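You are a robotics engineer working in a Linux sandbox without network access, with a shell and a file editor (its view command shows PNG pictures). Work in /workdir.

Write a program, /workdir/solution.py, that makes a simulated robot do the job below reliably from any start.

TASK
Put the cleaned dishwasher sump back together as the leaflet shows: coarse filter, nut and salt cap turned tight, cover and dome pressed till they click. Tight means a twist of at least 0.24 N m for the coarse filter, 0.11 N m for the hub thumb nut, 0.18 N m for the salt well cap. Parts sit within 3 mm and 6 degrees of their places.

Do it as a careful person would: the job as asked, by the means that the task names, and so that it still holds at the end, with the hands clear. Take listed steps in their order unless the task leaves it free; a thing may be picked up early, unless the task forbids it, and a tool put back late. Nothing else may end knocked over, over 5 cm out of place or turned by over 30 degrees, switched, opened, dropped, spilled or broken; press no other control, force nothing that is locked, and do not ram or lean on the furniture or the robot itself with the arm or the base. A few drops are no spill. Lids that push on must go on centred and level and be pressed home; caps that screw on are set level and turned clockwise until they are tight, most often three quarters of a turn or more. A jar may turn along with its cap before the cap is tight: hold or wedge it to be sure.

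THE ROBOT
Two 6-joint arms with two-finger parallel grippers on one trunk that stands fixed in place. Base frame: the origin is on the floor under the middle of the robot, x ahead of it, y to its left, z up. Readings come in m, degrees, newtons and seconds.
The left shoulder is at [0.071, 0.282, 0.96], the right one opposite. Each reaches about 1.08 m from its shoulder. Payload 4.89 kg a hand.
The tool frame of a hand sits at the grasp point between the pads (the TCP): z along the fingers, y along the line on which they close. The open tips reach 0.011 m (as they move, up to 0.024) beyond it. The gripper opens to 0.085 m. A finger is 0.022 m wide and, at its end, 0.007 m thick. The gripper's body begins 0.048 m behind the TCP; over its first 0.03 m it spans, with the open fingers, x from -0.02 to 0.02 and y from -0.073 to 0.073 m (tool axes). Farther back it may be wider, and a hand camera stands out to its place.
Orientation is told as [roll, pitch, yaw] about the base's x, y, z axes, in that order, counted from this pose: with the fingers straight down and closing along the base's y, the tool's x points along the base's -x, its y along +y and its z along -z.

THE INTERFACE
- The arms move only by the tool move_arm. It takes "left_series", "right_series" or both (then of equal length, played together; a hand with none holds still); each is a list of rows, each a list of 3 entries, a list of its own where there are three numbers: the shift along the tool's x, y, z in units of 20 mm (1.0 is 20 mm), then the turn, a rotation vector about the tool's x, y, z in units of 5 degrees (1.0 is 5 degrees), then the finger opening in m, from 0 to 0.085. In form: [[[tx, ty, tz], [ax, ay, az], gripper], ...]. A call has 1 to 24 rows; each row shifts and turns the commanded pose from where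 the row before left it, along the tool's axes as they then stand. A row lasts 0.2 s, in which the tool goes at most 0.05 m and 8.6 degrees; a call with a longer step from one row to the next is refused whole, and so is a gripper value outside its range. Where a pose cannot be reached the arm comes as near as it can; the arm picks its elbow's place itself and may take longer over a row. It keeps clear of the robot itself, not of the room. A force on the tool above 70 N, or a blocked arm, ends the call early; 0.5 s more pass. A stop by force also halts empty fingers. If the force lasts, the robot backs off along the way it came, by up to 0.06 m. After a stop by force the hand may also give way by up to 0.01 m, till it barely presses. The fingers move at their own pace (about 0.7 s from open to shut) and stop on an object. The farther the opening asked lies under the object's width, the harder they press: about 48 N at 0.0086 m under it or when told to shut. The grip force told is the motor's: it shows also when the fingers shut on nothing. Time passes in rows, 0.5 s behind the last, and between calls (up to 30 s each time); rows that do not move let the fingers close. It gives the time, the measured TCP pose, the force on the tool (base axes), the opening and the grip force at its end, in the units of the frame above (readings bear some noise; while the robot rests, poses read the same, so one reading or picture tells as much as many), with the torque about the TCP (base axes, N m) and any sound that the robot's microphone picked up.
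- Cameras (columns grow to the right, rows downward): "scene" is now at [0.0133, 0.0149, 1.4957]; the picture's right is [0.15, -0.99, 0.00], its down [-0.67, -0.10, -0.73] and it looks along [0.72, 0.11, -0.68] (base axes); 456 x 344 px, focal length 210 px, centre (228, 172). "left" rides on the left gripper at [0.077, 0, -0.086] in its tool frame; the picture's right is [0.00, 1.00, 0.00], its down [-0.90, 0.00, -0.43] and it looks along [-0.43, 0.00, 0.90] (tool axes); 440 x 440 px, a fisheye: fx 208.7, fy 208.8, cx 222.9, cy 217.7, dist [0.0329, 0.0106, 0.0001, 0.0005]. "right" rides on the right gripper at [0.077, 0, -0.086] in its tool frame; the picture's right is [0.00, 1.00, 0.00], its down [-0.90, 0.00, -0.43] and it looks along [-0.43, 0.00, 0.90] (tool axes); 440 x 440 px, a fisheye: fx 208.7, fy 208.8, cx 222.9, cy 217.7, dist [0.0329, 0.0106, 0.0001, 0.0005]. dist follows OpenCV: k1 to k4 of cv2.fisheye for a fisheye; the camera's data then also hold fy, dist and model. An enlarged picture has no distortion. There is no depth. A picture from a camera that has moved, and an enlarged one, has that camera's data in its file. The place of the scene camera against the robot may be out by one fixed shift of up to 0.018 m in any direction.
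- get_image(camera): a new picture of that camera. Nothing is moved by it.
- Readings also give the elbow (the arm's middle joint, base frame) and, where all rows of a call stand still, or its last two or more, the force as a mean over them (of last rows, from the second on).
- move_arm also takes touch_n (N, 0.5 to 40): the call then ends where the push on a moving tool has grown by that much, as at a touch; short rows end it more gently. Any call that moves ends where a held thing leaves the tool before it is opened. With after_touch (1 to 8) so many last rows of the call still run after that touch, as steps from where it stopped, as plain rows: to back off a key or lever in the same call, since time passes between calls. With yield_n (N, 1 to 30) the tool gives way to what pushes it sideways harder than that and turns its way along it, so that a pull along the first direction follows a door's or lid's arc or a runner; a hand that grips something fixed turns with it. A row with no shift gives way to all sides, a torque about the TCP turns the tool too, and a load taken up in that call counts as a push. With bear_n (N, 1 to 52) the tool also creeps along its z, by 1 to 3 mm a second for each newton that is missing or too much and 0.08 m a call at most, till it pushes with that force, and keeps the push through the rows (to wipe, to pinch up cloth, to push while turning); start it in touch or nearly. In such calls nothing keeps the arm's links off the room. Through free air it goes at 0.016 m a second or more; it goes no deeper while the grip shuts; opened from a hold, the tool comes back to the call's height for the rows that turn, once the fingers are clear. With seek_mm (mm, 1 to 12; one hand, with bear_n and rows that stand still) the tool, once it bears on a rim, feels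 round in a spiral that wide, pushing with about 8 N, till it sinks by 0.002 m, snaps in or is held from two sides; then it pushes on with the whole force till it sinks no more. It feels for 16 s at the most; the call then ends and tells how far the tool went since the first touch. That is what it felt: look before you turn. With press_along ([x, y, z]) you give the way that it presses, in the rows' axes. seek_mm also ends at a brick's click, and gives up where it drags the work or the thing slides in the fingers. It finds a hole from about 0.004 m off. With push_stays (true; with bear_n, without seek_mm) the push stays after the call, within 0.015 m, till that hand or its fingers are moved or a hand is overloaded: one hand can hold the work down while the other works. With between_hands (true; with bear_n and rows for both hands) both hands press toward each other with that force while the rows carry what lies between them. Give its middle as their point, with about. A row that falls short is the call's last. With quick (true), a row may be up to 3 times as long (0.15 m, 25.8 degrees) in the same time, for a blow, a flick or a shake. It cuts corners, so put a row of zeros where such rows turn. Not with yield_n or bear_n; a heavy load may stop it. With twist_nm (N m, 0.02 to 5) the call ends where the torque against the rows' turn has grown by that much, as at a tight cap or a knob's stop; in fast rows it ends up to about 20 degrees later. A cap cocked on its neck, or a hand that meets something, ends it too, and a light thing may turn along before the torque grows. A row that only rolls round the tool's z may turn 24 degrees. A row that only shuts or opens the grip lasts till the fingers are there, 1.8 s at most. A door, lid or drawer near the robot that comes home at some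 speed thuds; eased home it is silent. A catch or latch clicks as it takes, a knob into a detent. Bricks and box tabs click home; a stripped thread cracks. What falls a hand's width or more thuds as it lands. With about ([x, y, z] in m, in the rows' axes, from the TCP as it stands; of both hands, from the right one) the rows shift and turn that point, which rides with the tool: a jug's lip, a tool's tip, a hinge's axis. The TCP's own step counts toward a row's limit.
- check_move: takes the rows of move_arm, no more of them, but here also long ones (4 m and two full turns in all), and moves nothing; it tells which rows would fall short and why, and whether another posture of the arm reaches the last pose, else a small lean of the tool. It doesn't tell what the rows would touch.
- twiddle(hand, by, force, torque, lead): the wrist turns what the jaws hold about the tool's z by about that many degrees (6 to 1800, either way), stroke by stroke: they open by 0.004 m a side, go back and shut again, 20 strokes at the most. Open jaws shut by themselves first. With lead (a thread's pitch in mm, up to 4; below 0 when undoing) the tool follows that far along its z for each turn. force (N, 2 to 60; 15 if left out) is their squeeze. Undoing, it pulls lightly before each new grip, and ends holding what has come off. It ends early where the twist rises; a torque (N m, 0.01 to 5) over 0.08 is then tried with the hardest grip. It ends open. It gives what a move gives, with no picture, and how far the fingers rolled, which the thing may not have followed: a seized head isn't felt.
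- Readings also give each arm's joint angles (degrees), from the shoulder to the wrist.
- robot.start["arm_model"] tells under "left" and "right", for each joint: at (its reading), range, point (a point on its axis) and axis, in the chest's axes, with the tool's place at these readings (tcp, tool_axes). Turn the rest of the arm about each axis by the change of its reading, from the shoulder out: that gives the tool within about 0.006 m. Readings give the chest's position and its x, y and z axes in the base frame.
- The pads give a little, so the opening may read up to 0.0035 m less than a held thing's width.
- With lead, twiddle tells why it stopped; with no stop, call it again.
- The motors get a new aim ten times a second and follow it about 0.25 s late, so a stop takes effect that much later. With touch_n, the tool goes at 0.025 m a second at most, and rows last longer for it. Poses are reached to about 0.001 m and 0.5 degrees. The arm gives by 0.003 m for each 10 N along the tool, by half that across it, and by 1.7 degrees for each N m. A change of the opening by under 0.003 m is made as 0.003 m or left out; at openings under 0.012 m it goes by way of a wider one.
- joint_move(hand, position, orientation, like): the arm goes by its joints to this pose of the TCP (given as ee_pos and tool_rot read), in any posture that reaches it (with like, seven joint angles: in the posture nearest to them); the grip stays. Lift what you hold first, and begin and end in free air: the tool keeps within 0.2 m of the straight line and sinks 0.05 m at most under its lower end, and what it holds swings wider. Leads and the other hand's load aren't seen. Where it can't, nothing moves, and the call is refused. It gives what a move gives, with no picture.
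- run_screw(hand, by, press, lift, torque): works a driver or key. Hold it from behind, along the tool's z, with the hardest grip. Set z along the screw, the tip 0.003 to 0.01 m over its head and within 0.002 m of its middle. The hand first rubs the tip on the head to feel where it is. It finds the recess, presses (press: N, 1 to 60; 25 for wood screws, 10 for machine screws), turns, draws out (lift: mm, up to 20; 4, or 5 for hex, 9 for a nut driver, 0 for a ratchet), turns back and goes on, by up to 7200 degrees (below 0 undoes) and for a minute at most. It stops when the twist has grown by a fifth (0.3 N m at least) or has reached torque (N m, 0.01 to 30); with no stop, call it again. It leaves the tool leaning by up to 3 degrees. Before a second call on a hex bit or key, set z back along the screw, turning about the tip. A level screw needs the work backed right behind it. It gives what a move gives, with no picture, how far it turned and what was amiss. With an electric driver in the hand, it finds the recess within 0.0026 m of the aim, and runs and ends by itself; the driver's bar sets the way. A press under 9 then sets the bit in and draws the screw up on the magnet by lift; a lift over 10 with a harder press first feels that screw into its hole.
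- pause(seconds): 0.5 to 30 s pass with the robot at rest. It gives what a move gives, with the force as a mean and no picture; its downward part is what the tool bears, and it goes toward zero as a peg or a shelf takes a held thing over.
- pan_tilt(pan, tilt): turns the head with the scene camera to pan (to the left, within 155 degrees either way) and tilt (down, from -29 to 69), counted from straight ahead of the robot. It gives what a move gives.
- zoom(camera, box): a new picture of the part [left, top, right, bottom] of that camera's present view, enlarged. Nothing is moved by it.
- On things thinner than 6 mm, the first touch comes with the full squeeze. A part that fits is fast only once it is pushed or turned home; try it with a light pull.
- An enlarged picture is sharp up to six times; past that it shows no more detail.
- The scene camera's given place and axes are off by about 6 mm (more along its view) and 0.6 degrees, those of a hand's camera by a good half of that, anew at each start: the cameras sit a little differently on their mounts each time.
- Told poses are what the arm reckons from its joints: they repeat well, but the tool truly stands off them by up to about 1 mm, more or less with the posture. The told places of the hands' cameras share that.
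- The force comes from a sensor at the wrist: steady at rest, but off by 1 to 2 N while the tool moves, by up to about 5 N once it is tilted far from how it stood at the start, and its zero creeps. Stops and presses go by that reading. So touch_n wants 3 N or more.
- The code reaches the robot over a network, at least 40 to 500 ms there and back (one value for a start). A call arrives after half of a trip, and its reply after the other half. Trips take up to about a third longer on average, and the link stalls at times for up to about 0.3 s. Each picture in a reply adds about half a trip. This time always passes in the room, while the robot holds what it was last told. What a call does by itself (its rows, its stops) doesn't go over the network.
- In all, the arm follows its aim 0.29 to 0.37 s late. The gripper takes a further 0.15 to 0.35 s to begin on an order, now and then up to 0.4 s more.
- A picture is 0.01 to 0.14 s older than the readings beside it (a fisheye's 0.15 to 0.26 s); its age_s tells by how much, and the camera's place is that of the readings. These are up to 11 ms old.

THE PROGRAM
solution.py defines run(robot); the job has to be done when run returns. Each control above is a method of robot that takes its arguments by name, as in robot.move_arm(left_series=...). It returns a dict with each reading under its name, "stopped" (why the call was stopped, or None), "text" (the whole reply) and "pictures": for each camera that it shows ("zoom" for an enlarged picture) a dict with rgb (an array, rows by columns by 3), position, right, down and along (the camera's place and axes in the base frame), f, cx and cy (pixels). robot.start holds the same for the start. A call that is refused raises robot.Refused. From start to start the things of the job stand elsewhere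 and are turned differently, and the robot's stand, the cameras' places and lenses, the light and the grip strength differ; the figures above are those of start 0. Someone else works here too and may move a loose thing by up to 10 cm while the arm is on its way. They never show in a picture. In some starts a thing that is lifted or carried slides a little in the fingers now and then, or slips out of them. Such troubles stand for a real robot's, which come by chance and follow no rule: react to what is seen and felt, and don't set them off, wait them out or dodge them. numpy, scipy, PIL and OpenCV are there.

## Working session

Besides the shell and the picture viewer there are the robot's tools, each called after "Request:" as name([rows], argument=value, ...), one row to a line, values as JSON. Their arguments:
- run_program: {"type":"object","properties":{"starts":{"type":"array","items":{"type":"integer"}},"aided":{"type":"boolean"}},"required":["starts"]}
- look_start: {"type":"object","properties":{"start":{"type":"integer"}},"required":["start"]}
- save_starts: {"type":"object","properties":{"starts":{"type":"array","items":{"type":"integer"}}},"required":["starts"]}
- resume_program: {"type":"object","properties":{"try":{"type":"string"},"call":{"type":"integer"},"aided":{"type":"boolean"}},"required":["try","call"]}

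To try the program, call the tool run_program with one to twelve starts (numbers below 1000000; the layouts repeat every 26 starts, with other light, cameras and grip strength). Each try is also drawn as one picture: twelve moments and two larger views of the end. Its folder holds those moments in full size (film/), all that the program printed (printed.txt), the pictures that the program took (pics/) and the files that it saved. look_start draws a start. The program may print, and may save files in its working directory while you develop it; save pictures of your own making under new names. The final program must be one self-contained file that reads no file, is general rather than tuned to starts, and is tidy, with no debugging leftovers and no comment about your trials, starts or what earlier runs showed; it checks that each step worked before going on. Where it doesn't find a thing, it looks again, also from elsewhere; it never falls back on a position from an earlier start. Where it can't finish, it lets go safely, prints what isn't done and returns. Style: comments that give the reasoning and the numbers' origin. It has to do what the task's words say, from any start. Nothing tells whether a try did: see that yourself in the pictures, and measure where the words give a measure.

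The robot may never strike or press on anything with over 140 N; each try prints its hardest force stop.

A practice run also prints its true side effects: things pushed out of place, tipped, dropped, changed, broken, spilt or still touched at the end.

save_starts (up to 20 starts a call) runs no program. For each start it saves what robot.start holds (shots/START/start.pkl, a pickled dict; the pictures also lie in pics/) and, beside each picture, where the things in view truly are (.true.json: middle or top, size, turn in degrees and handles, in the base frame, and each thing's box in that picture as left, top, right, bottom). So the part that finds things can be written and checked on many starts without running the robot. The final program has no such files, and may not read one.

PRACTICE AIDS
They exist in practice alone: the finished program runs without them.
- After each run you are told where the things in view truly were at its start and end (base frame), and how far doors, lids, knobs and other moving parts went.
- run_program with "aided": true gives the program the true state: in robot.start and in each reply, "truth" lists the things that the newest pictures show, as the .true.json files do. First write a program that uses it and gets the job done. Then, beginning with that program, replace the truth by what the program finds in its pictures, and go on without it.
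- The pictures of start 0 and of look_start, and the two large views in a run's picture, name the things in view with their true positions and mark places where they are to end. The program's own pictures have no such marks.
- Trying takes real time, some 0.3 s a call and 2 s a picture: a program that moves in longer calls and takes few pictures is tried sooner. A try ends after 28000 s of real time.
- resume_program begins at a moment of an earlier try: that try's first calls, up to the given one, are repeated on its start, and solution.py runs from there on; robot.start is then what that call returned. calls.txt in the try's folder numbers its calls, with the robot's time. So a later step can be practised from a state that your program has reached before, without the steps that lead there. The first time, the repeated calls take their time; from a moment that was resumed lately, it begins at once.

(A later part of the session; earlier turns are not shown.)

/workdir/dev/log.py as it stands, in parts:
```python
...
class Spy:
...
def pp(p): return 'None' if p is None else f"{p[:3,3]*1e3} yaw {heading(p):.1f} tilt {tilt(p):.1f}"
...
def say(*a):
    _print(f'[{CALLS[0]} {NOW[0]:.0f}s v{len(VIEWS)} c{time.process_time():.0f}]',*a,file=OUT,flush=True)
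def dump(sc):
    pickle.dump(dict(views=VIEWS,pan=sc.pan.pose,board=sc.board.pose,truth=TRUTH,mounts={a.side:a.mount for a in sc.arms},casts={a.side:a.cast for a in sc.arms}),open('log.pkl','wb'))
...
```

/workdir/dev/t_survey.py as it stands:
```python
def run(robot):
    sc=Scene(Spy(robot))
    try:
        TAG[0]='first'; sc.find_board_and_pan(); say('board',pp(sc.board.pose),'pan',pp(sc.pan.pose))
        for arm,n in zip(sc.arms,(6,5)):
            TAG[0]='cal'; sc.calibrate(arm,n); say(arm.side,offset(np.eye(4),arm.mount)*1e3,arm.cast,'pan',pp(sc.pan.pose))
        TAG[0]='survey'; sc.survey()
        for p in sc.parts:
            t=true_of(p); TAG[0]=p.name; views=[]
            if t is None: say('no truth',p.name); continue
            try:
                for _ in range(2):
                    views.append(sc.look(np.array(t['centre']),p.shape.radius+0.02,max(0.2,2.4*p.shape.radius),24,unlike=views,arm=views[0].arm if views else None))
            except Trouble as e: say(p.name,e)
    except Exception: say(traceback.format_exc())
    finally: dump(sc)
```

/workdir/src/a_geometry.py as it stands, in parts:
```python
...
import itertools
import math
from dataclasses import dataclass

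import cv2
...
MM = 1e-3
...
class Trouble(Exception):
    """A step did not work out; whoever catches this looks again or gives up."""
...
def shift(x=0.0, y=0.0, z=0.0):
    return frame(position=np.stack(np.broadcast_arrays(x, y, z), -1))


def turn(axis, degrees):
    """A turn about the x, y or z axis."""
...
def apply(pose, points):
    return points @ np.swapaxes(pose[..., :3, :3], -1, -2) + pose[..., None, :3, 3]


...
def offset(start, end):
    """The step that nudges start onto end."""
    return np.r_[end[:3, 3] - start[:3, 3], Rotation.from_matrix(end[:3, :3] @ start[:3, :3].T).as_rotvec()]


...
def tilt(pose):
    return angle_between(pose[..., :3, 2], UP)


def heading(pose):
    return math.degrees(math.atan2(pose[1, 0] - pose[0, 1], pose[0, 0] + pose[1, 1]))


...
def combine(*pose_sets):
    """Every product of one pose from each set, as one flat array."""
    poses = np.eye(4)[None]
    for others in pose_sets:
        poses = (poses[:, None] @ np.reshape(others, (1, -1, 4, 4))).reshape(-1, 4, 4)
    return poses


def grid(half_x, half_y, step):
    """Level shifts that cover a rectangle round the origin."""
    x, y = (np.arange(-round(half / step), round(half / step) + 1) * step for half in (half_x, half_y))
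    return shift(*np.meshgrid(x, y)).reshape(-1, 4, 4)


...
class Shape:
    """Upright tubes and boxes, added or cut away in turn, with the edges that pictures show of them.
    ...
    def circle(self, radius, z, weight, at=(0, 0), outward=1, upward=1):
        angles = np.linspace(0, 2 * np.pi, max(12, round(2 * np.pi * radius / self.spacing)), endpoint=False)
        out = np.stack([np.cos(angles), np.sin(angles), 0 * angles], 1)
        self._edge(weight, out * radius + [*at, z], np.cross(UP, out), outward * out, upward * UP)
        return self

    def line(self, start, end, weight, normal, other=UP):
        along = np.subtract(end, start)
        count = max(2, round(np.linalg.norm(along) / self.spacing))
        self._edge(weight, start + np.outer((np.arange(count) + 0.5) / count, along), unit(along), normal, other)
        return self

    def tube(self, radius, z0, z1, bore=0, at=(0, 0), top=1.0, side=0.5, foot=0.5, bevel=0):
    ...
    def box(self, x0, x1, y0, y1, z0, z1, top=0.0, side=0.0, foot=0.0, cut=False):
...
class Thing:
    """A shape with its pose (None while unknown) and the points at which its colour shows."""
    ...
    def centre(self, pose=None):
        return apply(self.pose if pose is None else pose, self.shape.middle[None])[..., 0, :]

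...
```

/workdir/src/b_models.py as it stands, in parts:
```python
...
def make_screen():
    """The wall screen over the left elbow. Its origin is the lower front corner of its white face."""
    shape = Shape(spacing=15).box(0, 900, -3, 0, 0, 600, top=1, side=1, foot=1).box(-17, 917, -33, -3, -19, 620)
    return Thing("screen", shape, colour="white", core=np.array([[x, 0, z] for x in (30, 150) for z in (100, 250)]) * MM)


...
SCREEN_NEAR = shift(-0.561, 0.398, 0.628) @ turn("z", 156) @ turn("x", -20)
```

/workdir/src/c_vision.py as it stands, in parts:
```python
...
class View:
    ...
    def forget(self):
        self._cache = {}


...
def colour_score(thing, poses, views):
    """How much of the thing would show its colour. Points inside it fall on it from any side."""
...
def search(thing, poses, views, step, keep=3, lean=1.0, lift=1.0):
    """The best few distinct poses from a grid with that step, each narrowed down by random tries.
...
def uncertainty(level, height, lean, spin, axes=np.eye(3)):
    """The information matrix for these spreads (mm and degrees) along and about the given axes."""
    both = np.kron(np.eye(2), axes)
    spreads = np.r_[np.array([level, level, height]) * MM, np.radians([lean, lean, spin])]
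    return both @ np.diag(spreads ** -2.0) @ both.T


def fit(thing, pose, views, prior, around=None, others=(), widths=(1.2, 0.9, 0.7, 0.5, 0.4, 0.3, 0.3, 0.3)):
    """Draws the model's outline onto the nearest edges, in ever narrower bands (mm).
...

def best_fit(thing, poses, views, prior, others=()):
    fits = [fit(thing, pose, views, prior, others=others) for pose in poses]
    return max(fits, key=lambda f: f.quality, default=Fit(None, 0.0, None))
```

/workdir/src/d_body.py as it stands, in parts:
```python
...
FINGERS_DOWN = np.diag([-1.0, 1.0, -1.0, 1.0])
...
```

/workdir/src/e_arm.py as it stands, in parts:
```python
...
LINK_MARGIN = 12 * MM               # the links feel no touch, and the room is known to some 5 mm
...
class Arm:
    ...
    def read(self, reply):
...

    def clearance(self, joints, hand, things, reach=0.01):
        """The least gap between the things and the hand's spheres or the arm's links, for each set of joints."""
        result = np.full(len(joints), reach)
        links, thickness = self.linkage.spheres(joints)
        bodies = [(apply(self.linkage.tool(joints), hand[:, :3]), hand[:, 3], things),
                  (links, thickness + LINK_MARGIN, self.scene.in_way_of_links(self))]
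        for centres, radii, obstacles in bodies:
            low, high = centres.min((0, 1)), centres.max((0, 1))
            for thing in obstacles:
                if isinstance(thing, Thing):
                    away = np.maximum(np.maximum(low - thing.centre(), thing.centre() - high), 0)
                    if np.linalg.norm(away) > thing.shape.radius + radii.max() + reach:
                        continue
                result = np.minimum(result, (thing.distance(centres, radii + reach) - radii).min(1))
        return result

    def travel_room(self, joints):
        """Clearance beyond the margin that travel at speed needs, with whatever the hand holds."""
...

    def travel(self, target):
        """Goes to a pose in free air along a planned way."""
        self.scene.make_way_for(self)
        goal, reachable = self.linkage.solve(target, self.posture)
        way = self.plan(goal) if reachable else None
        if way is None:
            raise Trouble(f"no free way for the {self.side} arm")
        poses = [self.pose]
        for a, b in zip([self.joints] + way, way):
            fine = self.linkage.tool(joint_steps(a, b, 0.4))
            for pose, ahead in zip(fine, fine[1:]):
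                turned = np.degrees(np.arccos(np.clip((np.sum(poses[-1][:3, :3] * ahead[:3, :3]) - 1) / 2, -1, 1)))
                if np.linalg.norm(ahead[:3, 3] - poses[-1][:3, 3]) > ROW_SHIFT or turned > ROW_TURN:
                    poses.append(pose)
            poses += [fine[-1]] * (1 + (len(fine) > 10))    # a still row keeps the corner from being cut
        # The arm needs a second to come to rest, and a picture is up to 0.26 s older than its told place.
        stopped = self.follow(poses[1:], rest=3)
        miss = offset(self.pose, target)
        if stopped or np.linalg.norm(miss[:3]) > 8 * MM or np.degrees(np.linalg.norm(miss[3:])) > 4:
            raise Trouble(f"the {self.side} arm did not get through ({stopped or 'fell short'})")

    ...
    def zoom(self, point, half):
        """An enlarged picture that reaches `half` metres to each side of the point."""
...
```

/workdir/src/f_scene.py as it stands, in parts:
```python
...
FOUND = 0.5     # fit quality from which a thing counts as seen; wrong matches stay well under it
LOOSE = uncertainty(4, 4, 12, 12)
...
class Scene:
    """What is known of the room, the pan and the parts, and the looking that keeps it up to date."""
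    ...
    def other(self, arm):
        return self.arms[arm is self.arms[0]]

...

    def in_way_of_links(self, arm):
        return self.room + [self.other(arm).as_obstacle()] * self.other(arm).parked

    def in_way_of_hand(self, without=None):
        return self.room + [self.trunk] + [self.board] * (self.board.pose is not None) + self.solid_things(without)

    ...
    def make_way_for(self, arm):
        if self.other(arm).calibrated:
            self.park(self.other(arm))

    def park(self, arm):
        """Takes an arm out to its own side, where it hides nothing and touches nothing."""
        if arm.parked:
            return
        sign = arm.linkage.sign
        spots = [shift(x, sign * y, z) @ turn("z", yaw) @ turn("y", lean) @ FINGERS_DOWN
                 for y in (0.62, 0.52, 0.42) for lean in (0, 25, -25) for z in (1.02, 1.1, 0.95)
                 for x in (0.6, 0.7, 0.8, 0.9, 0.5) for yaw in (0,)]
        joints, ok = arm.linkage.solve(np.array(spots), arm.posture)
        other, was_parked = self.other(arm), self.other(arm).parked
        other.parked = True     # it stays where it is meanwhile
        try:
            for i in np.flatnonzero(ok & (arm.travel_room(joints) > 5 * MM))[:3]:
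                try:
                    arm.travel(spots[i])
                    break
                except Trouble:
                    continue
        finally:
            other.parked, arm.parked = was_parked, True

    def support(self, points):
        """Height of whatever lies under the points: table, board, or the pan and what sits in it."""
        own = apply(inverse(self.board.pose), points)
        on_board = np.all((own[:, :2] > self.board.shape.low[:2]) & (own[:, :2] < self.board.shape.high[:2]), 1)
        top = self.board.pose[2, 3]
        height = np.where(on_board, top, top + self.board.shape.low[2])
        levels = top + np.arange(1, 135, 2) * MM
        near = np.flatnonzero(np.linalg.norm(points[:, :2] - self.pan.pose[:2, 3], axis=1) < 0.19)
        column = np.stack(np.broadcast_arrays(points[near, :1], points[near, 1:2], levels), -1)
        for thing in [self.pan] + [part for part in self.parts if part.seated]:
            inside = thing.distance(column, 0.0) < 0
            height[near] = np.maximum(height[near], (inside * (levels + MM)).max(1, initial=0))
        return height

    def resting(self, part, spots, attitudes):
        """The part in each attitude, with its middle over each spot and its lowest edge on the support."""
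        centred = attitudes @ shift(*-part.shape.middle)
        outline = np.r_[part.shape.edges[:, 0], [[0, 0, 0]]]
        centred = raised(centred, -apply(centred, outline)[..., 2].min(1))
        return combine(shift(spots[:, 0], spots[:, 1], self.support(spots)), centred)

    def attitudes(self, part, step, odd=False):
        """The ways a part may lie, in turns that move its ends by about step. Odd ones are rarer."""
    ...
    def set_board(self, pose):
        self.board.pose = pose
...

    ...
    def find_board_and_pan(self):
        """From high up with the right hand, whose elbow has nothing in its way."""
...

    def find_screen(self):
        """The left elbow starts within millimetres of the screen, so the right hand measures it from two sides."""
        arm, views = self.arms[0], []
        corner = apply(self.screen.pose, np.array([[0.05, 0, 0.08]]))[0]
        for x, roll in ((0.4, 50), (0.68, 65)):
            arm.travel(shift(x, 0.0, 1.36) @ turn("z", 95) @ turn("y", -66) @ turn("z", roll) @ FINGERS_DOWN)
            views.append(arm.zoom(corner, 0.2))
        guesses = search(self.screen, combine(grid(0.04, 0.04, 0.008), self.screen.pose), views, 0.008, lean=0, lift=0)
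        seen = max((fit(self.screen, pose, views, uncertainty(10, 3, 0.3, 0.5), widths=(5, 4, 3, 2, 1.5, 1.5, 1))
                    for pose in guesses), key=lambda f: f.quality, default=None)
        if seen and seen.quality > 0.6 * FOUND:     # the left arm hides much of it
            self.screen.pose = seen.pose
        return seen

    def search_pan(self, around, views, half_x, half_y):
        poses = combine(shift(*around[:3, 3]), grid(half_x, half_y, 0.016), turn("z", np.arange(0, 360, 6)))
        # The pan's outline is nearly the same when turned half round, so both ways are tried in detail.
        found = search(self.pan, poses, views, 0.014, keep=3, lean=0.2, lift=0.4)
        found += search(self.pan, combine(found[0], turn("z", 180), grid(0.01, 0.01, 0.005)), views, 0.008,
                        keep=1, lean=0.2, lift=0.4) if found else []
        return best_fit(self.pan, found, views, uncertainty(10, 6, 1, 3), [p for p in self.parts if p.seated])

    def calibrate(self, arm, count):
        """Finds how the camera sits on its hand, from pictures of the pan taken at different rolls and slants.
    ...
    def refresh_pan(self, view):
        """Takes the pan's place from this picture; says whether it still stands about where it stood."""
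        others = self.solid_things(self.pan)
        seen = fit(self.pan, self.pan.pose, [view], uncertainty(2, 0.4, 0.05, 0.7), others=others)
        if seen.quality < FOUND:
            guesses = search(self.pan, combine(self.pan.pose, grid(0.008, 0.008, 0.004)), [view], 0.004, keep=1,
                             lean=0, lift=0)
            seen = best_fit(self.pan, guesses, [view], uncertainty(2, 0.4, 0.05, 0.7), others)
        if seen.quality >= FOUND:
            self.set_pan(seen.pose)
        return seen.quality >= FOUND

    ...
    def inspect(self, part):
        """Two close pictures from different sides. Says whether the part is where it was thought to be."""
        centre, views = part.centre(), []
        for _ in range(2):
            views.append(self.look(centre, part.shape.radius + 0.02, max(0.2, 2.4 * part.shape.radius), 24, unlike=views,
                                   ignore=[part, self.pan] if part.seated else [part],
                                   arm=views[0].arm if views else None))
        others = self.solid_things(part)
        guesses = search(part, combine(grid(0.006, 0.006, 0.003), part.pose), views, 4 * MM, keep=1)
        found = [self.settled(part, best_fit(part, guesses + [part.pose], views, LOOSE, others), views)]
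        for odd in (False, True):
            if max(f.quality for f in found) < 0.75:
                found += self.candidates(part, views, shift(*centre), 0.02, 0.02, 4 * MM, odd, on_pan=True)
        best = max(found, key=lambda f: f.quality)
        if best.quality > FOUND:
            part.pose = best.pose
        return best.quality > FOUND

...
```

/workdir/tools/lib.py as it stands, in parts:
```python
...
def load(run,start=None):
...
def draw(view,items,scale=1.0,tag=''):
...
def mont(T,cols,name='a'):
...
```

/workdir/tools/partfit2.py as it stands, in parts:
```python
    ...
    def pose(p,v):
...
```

View /workdir/view/a.png

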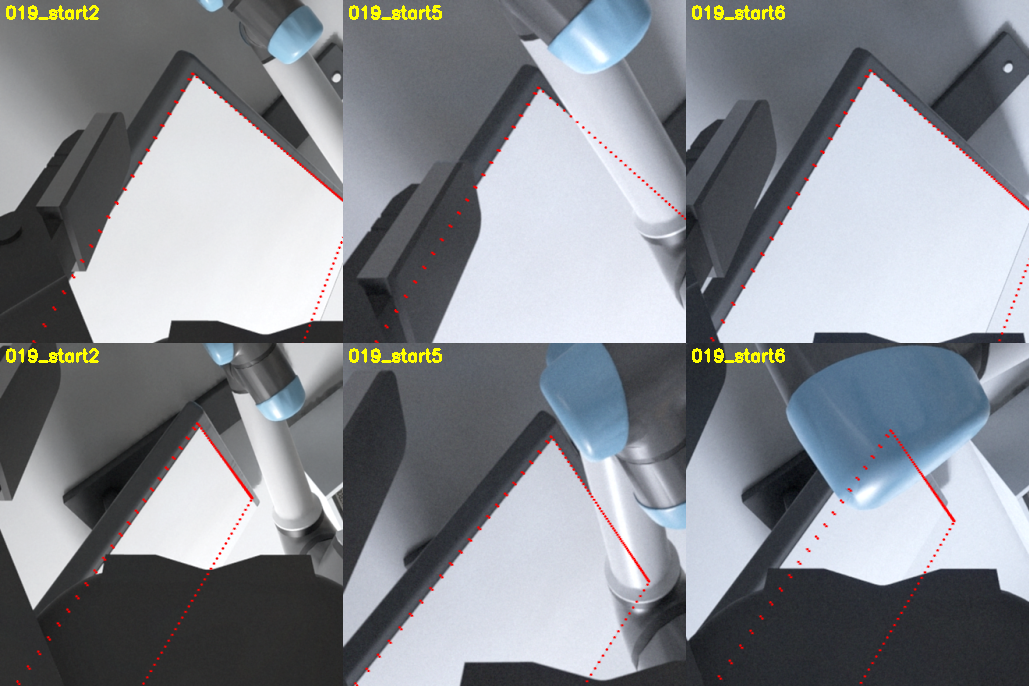

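```bash
cd /workdir; python - <<'EOF'
p='src/f_scene.py'; s=open(p).read()
a=s.index("    def find_screen(self):"); b=s.index("    def search_pan(self")
s=s[:a]+'''    def find_screen(self):
        """The left elbow may start within millimetres of the screen, so the right hand measures it first."""
        arm, views = self.arms[0], []
        corner = apply(self.screen.pose, np.array([[0.05, 0, 0.05]]))[0]
        # From over the left arm, and rolled so that the fingers are not in the way.
        for x, z in ((0.33, 1.48), (0.53, 1.46), (0.68, 1.36)):
            with suppress(Trouble):
                arm.travel(shift(x, 0, z) @ turn("z", 95) @ turn("y", -66) @ turn("z", 65) @ FINGERS_DOWN)
                views.append(arm.zoom(corner, 0.18))
        guesses = search(self.screen, combine(grid(0.05, 0.06, 0.006), self.screen.pose), views, 0.006, lean=0, lift=0)
        seen = best_fit(self.screen, guesses, views, uncertainty(10, 3, 0.2, 0.3), widths=(4, 3, 2, 2, 1.5, 1.5, 1, 1))
        # One view alone does not tell how far off it is.
        if len(views) < 2 or seen.quality < 0.6 * FOUND:
            raise Trouble("the screen beside the left arm is not to be seen")
        self.screen.pose = seen.pose
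        return seen

'''+s[b:]
open(p,'w').write(s)
p='src/c_vision.py'; s=open(p).read()
s=s.replace('''def best_fit(thing, poses, views, prior, others=()):
    fits = [fit(thing, pose, views, prior, others=others) for pose in poses]''','''def best_fit(thing, poses, views, prior, **options):
    fits = [fit(thing, pose, views, prior, **options) for pose in poses]''')
open(p,'w').write(s)
p='src/f_scene.py'; s=open(p).read()
s=s.replace("uncertainty(10, 6, 1, 3), [p for p in self.parts if p.seated])","uncertainty(10, 6, 1, 3), others=[p for p in self.parts if p.seated])")
s=s.replace("uncertainty(2, 0.4, 0.05, 0.7), others)","uncertainty(2, 0.4, 0.05, 0.7), others=others)").replace("views, LOOSE, others), views)]","views, LOOSE, others=others), views)]")
open(p,'w').write(s)
p='src/a_geometry.py'; s=open(p).read()
s=s.replace("import math\n","import math\nfrom contextlib import suppress\n")
open(p,'w').write(s)
p='src/b_models.py'; s=open(p).read()
s=s.replace('''    shape = Shape(spacing=15).box(0, 900, -3, 0, 0, 600, top=1, side=1, foot=1).box(-17, 917, -33, -3, -19, 620)
''','''    shape = Shape(spacing=8).box(-17, 917, -33, -3, -19, 620)
    for end in ((400, 0, 0), (0, 0, 400)):
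        shape.line((0, 0, 0), end, 1.0, (0, 1, 0))
''')
open(p,'w').write(s)
EOF
cat > dev/t_cal.py <<'EOF'
def run(robot):
    sc=Scene(Spy(robot))
    try:
        TAG[0]='first'; sc.find_board_and_pan(); say('board',pp(sc.board.pose),'pan',pp(sc.pan.pose))
        for arm,n in zip(sc.arms,(6,5)):
            TAG[0]='cal'; sc.calibrate(arm,n); say(arm.side,offset(np.eye(4),arm.mount)*1e3,arm.cast,'pan',pp(sc.pan.pose))
            if n==6:
                TAG[0]='screen'; f=sc.find_screen(); say('screen',f.quality,pp(f.pose))
    except Exception: say(traceback.format_exc())
    finally: dump(sc)
EOF
python - <<'EOF'
s=open('/workdir/dev/t_survey.py').read()
s=s.replace("        TAG[0]='survey'","            if n==6:\n                TAG[0]='screen'; f=sc.find_screen(); say('screen',f.quality,pp(f.pose))\n        TAG[0]='survey'")
open('/workdir/dev/t_survey.py','w').write(s)
EOF
./mk t_survey
```

```text
(no output)
```

Request:
run_program(starts=[38,27], aided=true)

```text
start 38: the program ran to its end; ended at 201 s after 102 calls; force stops 0; side effects: none; picture: runs/020_start38/film.png
truly, at the start (base frame, m): sump pan middle [0.847, 0.03, 0.812], turned -90.0 degrees; check valve middle [0.657, 0.304, 0.759], turned 25.0 degrees; sump sieve middle [0.841, 0.395, 0.761], turned 3.0 degrees; fine filter middle [0.967, 0.231, 0.782], turned 85.0 degrees; bearing ring middle [0.706, -0.24, 0.753], turned 173.0 degrees; short spray arm middle [0.68, -0.024, 0.757], turned 91.0 degrees; float middle [0.671, -0.18, 0.757], turned 130.0 degrees; salt seal middle [0.786, -0.179, 0.753], turned 105.0 degrees; feed pipe middle [0.946, -0.284, 0.784], turned 160.0 degrees; pump cover middle [0.676, 0.218, 0.757], turned -178.0 degrees;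 coarse filter middle [0.88, 0.276, 0.773], turned 116.0 degrees; hub thumb nut middle [0.737, -0.378, 0.755], turned -102.0 degrees; float dome middle [0.68, -0.31, 0.763], turned -90.0 degrees; salt well cap middle [0.81, -0.352, 0.758], turned -167.0 degrees
truly, at the end (base frame, m): sump pan middle [0.847, 0.03, 0.812], turned -90.0 degrees; check valve middle [0.657, 0.304, 0.759], turned 25.0 degrees; sump sieve middle [0.841, 0.395, 0.761], turned 3.0 degrees; fine filter middle [0.967, 0.231, 0.782], turned 85.0 degrees; bearing ring middle [0.706, -0.24, 0.753], turned 173.0 degrees; short spray arm middle [0.68, -0.024, 0.757], turned 91.0 degrees; float middle [0.671, -0.18, 0.757], turned 130.0 degrees; salt seal middle [0.786, -0.179, 0.753], turned 105.0 degrees; feed pipe middle [0.946, -0.284, 0.784], turned 160.0 degrees; pump cover middle [0.676, 0.218, 0.757], turned -178.0 degrees; coarse filter middle [0.88, 0.276, 0.773], turned 116.0 degrees; hub thumb nut middle [0.737, -0.378, 0.755], turned -102.0 degrees; float dome middle [0.68, -0.31, 0.763], turned -90.0 degrees; salt well cap middle [0.81, -0.352, 0.758], turned -167.0 degrees; sump board middle [0.82, 0.03, 0.75], turned -90.0 degrees

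start 27: the program ran to its end; ended at 39 s after 16 calls; force stops 0; side effects: none; picture: runs/020_start27/film.png
truly, at the start (base frame, m): sump pan middle [0.847, 0.03, 0.812], turned -90.0 degrees; check valve middle [0.68, 0.441, 0.754], turned -105.0 degrees; sump sieve middle [0.807, 0.393, 0.761], turned -86.0 degrees; fine filter middle [0.662, 0.229, 0.782], turned 157.0 degrees; bearing ring middle [0.748, -0.195, 0.753], turned 78.0 degrees; short spray arm middle [0.67, 0.03, 0.757], turned -90.0 degrees; float middle [0.973, -0.16, 0.757], turned -149.0 degrees; salt seal middle [0.9, -0.35, 0.753], turned 109.0 degrees; feed pipe middle [0.625, -0.242, 0.784], turned 170.0 degrees; pump cover middle [0.876, 0.24, 0.757], turned -127.0 degrees; coarse filter middle [0.953, 0.332, 0.773], turned 146.0 degrees; hub thumb nut middle [0.832, -0.172, 0.758], turned 52.0 degrees; float dome middle [0.775, -0.298, 0.763], turned 72.0 degrees; salt well cap middle [0.895, -0.257, 0.758], turned -72.0 degrees
truly, at the end (base frame, m): sump pan middle [0.847, 0.03, 0.812], turned -90.0 degrees; check valve middle [0.68, 0.441, 0.754], turned -105.0 degrees; sump sieve middle [0.807, 0.393, 0.761], turned -86.0 degrees; fine filter middle [0.662, 0.229, 0.782], turned 157.0 degrees; bearing ring middle [0.748, -0.195, 0.753], turned 78.0 degrees; short spray arm middle [0.67, 0.03, 0.757], turned -90.0 degrees; salt seal middle [0.9, -0.35, 0.753], turned 109.0 degrees; feed pipe middle [0.625, -0.242, 0.784], turned 170.0 degrees; pump cover middle [0.876, 0.24, 0.757], turned -127.0 degrees; coarse filter middle [0.953, 0.332, 0.773], turned 146.0 degrees; float dome middle [0.775, -0.298, 0.763], turned 72.0 degrees; salt well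 cap middle [0.895, -0.257, 0.758], turned -72.0 degrees; sump board middle [0.82, 0.03, 0.75], turned -90.0 degrees
```

```bash
cd /workdir; for r in runs/020*; do cut -c1-200 $r/trace.txt | tail; grep -c leant $r/moves.txt; done
```

```text
  File "solution.py", line 1463, in run
    TAG[0]='cal'; sc.calibrate(arm,n); say(arm.side,offset(np.eye(4),arm.mount)*1e3,arm.cast,'pan',pp(sc.pan.pose))
                  ~~~~~~~~~~~~^^^^^^^
  File "solution.py", line 1226, in calibrate
    views.append(arm.look(point, 0.4 * distance, distance, slant, unlike=views, ignore=[self.pan]))
                 ~~~~~~~~^^^^^^^^^^^^^^^^^^^^^^^^^^^^^^^^^^^^^^^^^^^^^^^^^^^^^^^^^^^^^^^^^^^^^^^^^
  File "solution.py", line 1066, in look
    raise Trouble(f"the {self.side} camera gets no free view")
<run_path>.Trouble: the right camera gets no free view

0
[3 2s v2 c4] board [815.16  27.51 749.  ] yaw -0.2 tilt 0.0 pan [838.31  29.06 749.  ] yaw -90.4 tilt 0.0
[16 37s v8 c9] right [ 0.07  1.72 -6.81  1.92 -2.15 -2.62] [-0.03  0.05] pan [836.23  28.18 748.83] yaw -90.1 tilt 0.0
[23 51s v11 c11] screen 0.5925286950445556 [ 263.74  426.77 1376.28] yaw 154.3 tilt 19.9
[37 89s v16 c15] left [-3.26 -0.17 -5.92 -3.04 -3.49  4.9 ] [-0.    0.03] pan [835.18  29.36 748.53] yaw -90.0 tilt 0.1
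0
```

```bash
cd /workdir; r=runs/020_start27; grep TROUBLE $r/trace.txt | cut -c1-250; tail -4 $r/moves.txt | cut -c1-600
```

```text
[14 36s v7 c8] TROUBLE the right arm did not get through (fell short)
[15 38s v7 c8] TROUBLE the right arm did not get through (fell short)
[16 39s v7 c8] TROUBLE the right arm did not get through (fell short)
[16 39s v7 c8] TROUBLE the right camera gets no free view
12 move_arm right 24 {} pos [0.8069, -0.0644, 0.9297] rot [6.1, -36.8, 43.3] j [8.8, 39.6, 0.0, 83.3, 151.3, 64.9, -30.0] F [-1.0, -2.3, -1.6] M [0.36, -0.25, 0.11] gap 0.0851 0.0  right joints allow a turn about the tool's z of: [200.0, -140.0]
14 move_arm right 21 {} pos [0.6899, 0.1883, 0.8955] rot [-8.0, 43.3, 128.8] j [46.2, 63.5, 0.0, 39.2, 106.8, 133.8, -87.4] F [1.9, -0.6, 0.0] M [0.11, 0.19, 0.0] gap 0.0851 0.1  right hand out of reach, approached as far as the arm can: row 15 (row 15: the arm would meet the other arm; short by 0.008 m and 2.0 degrees) | right joints allow a turn about the tool's z of: [260.0, -80.0]
15 move_arm right 18 {} pos [0.7045, 0.1641, 0.9153] rot [-27.3, 24.8, 101.4] j [42.2, 55.3, 0.0, 52.0, 121.3, 123.7, -69.6] F [1.4, -0.6, -0.3] M [0.08, 0.14, 0.04] gap 0.0851 0.1  right hand out of reach, approached as far as the arm can: row 5 (row 5: the arm would meet the other arm; short by 0.01 m and 8.0 degrees) | right joints allow a turn about the tool's z of: [240.0, -100.0]
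16 move_arm right 12 {} pos [0.6858, 0.1759, 0.9109] rot [-16.1, 38.1, 122.4] j [45.0, 57.1, 0.0, 50.0, 117.7, 129.7, -86.8] F [2.0, -1.4, -0.3] M [0.2, 0.19, 0.09] gap 0.0851 0.0  right hand out of reach, approached as far as the arm can: row 4 (row 4: the arm would meet the other arm; short by 0.008 m and 8.0 degrees) | right joints allow a turn about the tool's z of: [260.0, -80.0]
```

```bash
cd /workdir; python - <<'EOF'
p='src/e_arm.py'; s=open(p).read()
s=s.replace('''    def clearance(self, joints, hand, things, reach=0.01):
        """The least gap between the things and the hand's spheres or the arm's links, for each set of joints."""''','''    def clearance(self, joints, hand, things, reach=0.01):
        """The least gap between the things and the hand's spheres or the arm's links, for each set of joints."""''')
s=s.replace('''(links, thickness + LINK_MARGIN, self.scene.in_way_of_links(self))]''','''(links, thickness + LINK_MARGIN, self.scene.room + [t for t in things if isinstance(t, Spheres)])]''')
open(p,'w').write(s)
p='src/f_scene.py'; s=open(p).read()
a=s.index("    def in_way_of_links("); b=s.index("    def in_way_of_hand(")
s=s[:a]+s[b:]
a=s.index("        other, was_parked = self.other(arm)"); b=s.index("    def support(")
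s=s[:a]+'''        arm.parked = True
        for i in np.flatnonzero(ok & (arm.travel_room(joints) > 5 * MM))[:3]:
            with suppress(Trouble):
                arm.travel(spots[i], make_way=False)
                break
        arm.parked = True

'''+s[b:]
s=s.replace("        arm.parked = True\n        for i in np.flat","        for i in np.flat")
open(p,'w').write(s)
p='src/e_arm.py'; s=open(p).read()
s=s.replace('''    def travel(self, target):
        """Goes to a pose in free air along a planned way."""
        self.scene.make_way_for(self)
''','''    def travel(self, target, make_way=True):
        """Goes to a pose in free air along a planned way."""
        if make_way:
            self.scene.make_way_for(self)
''')
open(p,'w').write(s)
EOF
cat >> tools/lib.py <<'EOF'
TN={'spray arm':'short spray arm'}
def prep(run):
    L,sc,V=load(run)
    for a in sc.arms: a.mount=L['mounts'][a.side]; a.cast=L['casts'][a.side]; a.calibrated=True
    sc.pan.pose=L['pan']; sc.screen.pose=L['board']@SCREEN_NEAR; sc.set_board(shift(*L['board'][:2,3],L['pan'][2,3])@turn('z',heading(L['board'])))
    return L,sc,V
RUNS=['015_start26','015_start31','015_start36','015_start37','020_start38']
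EOF
cat > tools/d1.py <<'EOF'
exec(open('/workdir/tools/lib.py').read())
L,sc,V=prep(sys.argv[1]); T=[]
for p in sc.parts:
    vs=[v for v in V if v.d['tag']==p.name]
    if vs: T.append(draw(vs[0],[],0.48,p.name))
T+=[draw(v,[],0.48,'survey') for v in V if v.d['tag']=='survey']
mont(T,5)
EOF
python tools/d1.py 015_start37
```

```text
(no output)
```

View /workdir/view/a.png

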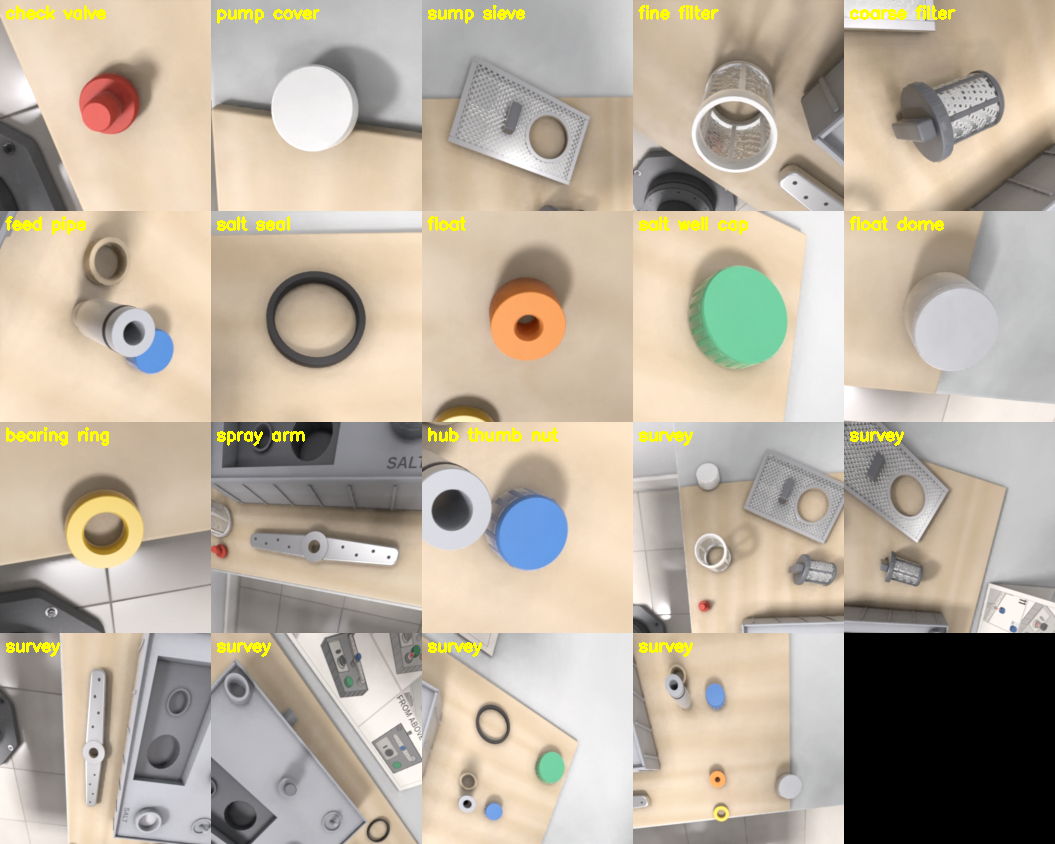

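```bash
cd /workdir; cat > tools/d2.py <<'EOF'
exec(open('/workdir/tools/lib.py').read())
names=sys.argv[1:]
R={}
for run in RUNS:
    L,sc,V=prep(run)
    for p in sc.parts:
        if names and not any(n in p.name for n in names): continue
        vs=[v for v in V if v.d['tag']==p.name]
        if len(vs)<2: continue
        t=vs[-1].d['truth'][TN.get(p.name,p.name)]; c=np.array(t['centre'])
        t0=time.process_time()
        spots=combine(shift(*c),grid(0.008,0.008,0.004))[:,:3,3]
        found=[]
        for odd in (False,True):
            poses=sc.resting(p,spots,sc.attitudes(p,0.004,odd))
            found+=[fit(p,g,vs,LOOSE) for g in search(p,poses,vs,0.004,keep=2)]
        f=max(found,key=lambda f:f.quality)
        R.setdefault(p.name,[]).append(f"{run[-2:]} q {f.quality:.2f} err {(p.centre(f.pose)-c)*1e3} z0 {(f.pose[2,3]-L['pan'][2,3])*1e3:.1f} tilt {tilt(f.pose):.1f}/{t['tilt']} col {colour_score(p,f.pose[None],vs)[0]:.2f} t {time.process_time()-t0:.1f}")
        for v in vs: v.forget()
for k,v in R.items(): print(k); print('  '+'\n  '.join(v))
EOF
python tools/d2.py
```

```text
check valve
  26 q 0.74 err [ 0.58 -1.64  2.28] z0 1.7 tilt 1.7/0 col 1.00 t 2.1
  31 q 0.76 err [0.38 0.24 0.32] z0 0.9 tilt 0.4/0 col 1.00 t 2.0
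  37 q 0.71 err [-0.23 -0.31  0.72] z0 0.7 tilt 1.0/0 col 1.00 t 2.0
  38 q 0.78 err [ 0.17 -0.37  1.43] z0 1.6 tilt 0.6/0 col 1.00 t 2.1
pump cover
  26 q 0.77 err [ 0.56 -1.33  0.26] z0 15.6 tilt 176.2/0 col 1.00 t 2.1
  31 q 0.82 err [ 0.52  0.15 -2.43] z0 14.1 tilt 178.5/0 col 0.98 t 2.0
  36 q 0.83 err [ 0.57 -0.35 -2.13] z0 13.6 tilt 179.4/0 col 1.00 t 2.0
  37 q 0.71 err [-0.12  0.14 -0.61] z0 -2.6 tilt 15.6/20 col 1.00 t 2.0
  38 q 0.83 err [ 0.17 -0.39  0.45] z0 1.3 tilt 0.2/0 col 1.00 t 2.1
sump sieve
  26 q 0.70 err [ 0.51 -2.37  1.35] z0 1.0 tilt 1.0/0 col 1.00 t 2.1
  31 q 0.79 err [-0.22  0.91 -1.28] z0 -0.5 tilt 0.3/0 col 1.00 t 2.4
  36 q 0.80 err [ 1.06 -0.12 -1.25] z0 -1.2 tilt 0.7/0 col 1.00 t 2.2
  37 q 0.82 err [ 0.22 -0.27 -0.52] z0 -0.3 tilt 0.1/0 col 1.00 t 2.4
  38 q 0.77 err [-0.14 -0.08 -0.17] z0 0.2 tilt 0.1/0 col 1.00 t 2.5
fine filter
  26 q 0.61 err [ 0.12 -1.62  0.37] z0 -0.0 tilt 0.1/0 col 1.00 t 2.0
  31 q 0.78 err [ 0.62  0.24 -0.4 ] z0 0.4 tilt 0.4/0 col 1.00 t 1.8
  36 q 0.72 err [ 1.09  0.85 -0.79] z0 14.6 tilt 88.7/90 col 1.00 t 2.1
  37 q 0.71 err [0.24 0.08 0.21] z0 0.4 tilt 0.3/0 col 1.00 t 2.0
  38 q 0.77 err [ 0.49 -0.3  -0.17] z0 0.2 tilt 0.4/0 col 1.00 t 2.0
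coarse filter
  26 q 0.70 err [-0.31 -1.39  1.84] z0 21.4 tilt 83.1/83 col 0.90 t 2.1
  31 q 0.71 err [ 0.3   1.07 -1.17] z0 19.7 tilt 83.3/83 col 0.77 t 1.8
  37 q 0.70 err [-0.46  0.12  0.4 ] z0 20.5 tilt 83.1/83 col 0.76 t 1.8
  38 q 0.72 err [-0.02  0.09  0.4 ] z0 21.0 tilt 83.6/83 col 0.68 t 2.0
feed pipe
  26 q 0.77 err [-1.07 -0.75  0.03] z0 -0.3 tilt 0.4/0 col 1.00 t 2.0
  31 q 0.81 err [ 1.26  0.9  -1.23] z0 -0.4 tilt 0.1/0 col 1.00 t 1.8
  36 q 0.80 err [ 0.58 -0.84 -0.03] z0 0.0 tilt 0.1/0 col 1.00 t 2.0
  37 q 0.80 err [ 0.23 -0.96  0.53] z0 0.8 tilt 0.2/0 col 1.00 t 2.0
  38 q 0.80 err [ 0.57 -0.7  -0.14] z0 0.2 tilt 0.3/0 col 1.00 t 1.9
salt seal
  26 q 0.69 err [-1.14 -0.52  0.59] z0 0.3 tilt 1.3/0 col 1.00 t 2.0
  31 q 0.82 err [ 1.1   0.86 -0.82] z0 0.1 tilt 0.5/0 col 1.00 t 1.7
  36 q 0.85 err [ 0.87 -0.61 -0.06] z0 0.1 tilt 0.5/0 col 1.00 t 1.9
  37 q 0.81 err [ 0.32 -0.73  0.29] z0 0.6 tilt 0.4/0 col 1.00 t 1.9
  38 q 0.85 err [ 0.32 -0.63  0.5 ] z0 1.0 tilt 0.3/0 col 1.00 t 1.7
float
  26 q 0.65 err [-1.49 -0.2  -1.15] z0 -1.2 tilt 3.0/0 col 1.00 t 2.1
  31 q 0.85 err [ 0.94  0.84 -0.42] z0 0.6 tilt 0.1/0 col 1.00 t 2.1
  36 q 0.85 err [ 0.59 -0.69 -0.02] z0 0.3 tilt 0.5/0 col 1.00 t 2.0
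  37 q 0.81 err [ 0.48 -0.57  0.6 ] z0 1.1 tilt 0.8/0 col 1.00 t 2.0
  38 q 0.85 err [ 0.15 -0.64  0.6 ] z0 1.2 tilt 0.7/0 col 1.00 t 2.0
salt well cap
  26 q 0.81 err [-1.32 -0.35 -1.38] z0 16.7 tilt 177.0/0 col 1.00 t 2.2
  31 q 0.82 err [ 1.34  0.1  -2.85] z0 16.4 tilt 178.3/0 col 0.94 t 2.1
  36 q 0.84 err [ 0.55 -0.72 -1.13] z0 17.4 tilt 178.6/0 col 1.00 t 2.2
  37 q 0.77 err [ 0.57 -0.59  0.02] z0 18.7 tilt 179.4/0 col 0.98 t 2.1
  38 q 0.83 err [ 0.04 -0.51  1.42] z0 1.5 tilt 0.2/0 col 1.00 t 2.0
float dome
  26 q 0.78 err [-1.56 -0.81 -0.25] z0 27.8 tilt 176.5/0 col 0.82 t 1.6
  31 q 0.82 err [1.33 0.09 0.51] z0 1.1 tilt 0.1/0 col 1.00 t 1.7
  36 q 0.80 err [ 0.47 -0.79 -0.22] z0 28.2 tilt 179.4/0 col 0.73 t 1.9
  37 q 0.75 err [ 0.31 -0.79  1.75] z0 1.8 tilt 0.3/0 col 1.00 t 2.0
  38 q 0.84 err [ 0.08 -0.66  1.62] z0 1.8 tilt 0.3/0 col 1.00 t 2.0
bearing ring
  26 q 0.83 err [-0.25 -0.96  1.56] z0 1.2 tilt 0.6/0 col 1.00 t 2.0
  31 q 0.86 err [ 1.18  0.85 -0.77] z0 0.1 tilt 1.2/0 col 1.00 t 2.1
  36 q 0.86 err [ 0.76 -0.73  0.17] z0 0.3 tilt 0.5/0 col 1.00 t 2.0
  37 q 0.84 err [ 0.33 -0.62  0.3 ] z0 0.6 tilt 1.1/0 col 0.95 t 2.0
  38 q 0.86 err [ 0.05 -0.58  0.55] z0 1.0 tilt 0.7/0 col 1.00 t 2.0
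spray arm
  26 q 0.82 err [ 0.63 -0.4   0.57] z0 0.8 tilt 1.1/0 col 1.00 t 1.4
  31 q 0.76 err [ 0.19  0.17 -0.47] z0 0.9 tilt 1.2/0 col 1.00 t 1.3
  36 q 0.79 err [ 0.94 -0.56 -0.32] z0 0.3 tilt 1.3/0 col 1.00 t 1.4
  37 q 0.70 err [ 0.1  -0.42  1.99] z0 2.8 tilt 0.8/0 col 1.00 t 1.5
  38 q 0.78 err [0.26 0.21 0.7 ] z0 1.7 tilt 2.0/0 col 1.00 t 1.4
hub thumb nut
  26 q 0.85 err [-1.53 -0.91 -1.46] z0 16.2 tilt 176.2/0 col 1.00 t 1.9
  31 q 0.84 err [ 1.06  1.16 -0.25] z0 0.7 tilt 0.4/0 col 1.00 t 2.0
  36 q 0.85 err [ 0.62 -0.5  -1.44] z0 16.6 tilt 178.5/0 col 1.00 t 2.0
  37 q 0.84 err [ 0.47 -0.52 -2.09] z0 16.1 tilt 179.3/0 col 0.94 t 2.0
  38 q 0.72 err [ 1.51 -1.07 -0.25] z0 -2.2 tilt 19.2/27 col 1.00 t 2.0
```

```bash
cd /workdir; cat > tools/d3.py <<'EOF'
exec(open('/workdir/tools/lib.py').read())
D={'pump cover':(19.6,15.2),'salt well cap':(29,18.8),'float dome':(22.3,28.6),'hub thumb nut':(16,17.8)}
data={k:[] for k in D}
for run,dz in zip(RUNS[1:],(0.3,0.2,0.7,1.0)):
    L,sc,V=prep(run)
    for p in sc.parts:
        if p.name in D:
            vs=[v for v in V if v.d['tag']==p.name]; t=vs[-1].d['truth'][p.name]
            if t['tilt']==0: data[p.name].append((p,vs,shift(t['centre'][0]+.0005,t['centre'][1]-.0005,L['pan'][2,3]+dz*MM)))
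for k,(R,H) in D.items():
    best=[]
    for dr in np.arange(-1.2,0.5,0.2):
        for dh in np.arange(-1.6,1.3,0.4):
            qs=[]
            for p,vs,pose in data[k]:
                s=Shape().tube(R,0,H,top=0,side=0,foot=0).circle(R+dr,H+dh,1.0); th=Thing('',s,colour=p.colour,core=p.core)
                qs.append(fit(th,pose,vs,uncertainty(2,0.01,0.01,0.01),widths=(.8,.5,.3,.2,.15)).quality)
            best.append((round(np.mean(qs),3),round(R+dr,1),round(H+dh,1)))
    print(k,R,H,[tuple(map(float,b)) for b in sorted(best)[::-1][:5]])
EOF
python tools/d3.py
```

```text
pump cover 19.6 15.2 [(0.712, 18.6, 15.6), (0.682, 18.8, 15.6), (0.672, 18.8, 15.2), (0.669, 19.6, 14.0), (0.664, 18.6, 15.2)]
salt well cap 29 18.8 [(0.719, 28.0, 19.2), (0.711, 28.0, 18.8), (0.709, 29.0, 17.2), (0.706, 29.0, 17.6), (0.706, 28.2, 18.8)]
float dome 22.3 28.6 [(0.726, 21.3, 29.4), (0.703, 21.3, 29.8), (0.679, 22.3, 27.8), (0.67, 21.3, 29.0), (0.656, 21.9, 27.0)]
hub thumb nut 16 17.8 [(0.718, 15.0, 17.8), (0.708, 15.0, 18.2), (0.679, 15.2, 17.8), (0.674, 15.2, 18.2), (0.651, 15.0, 17.4)]
```

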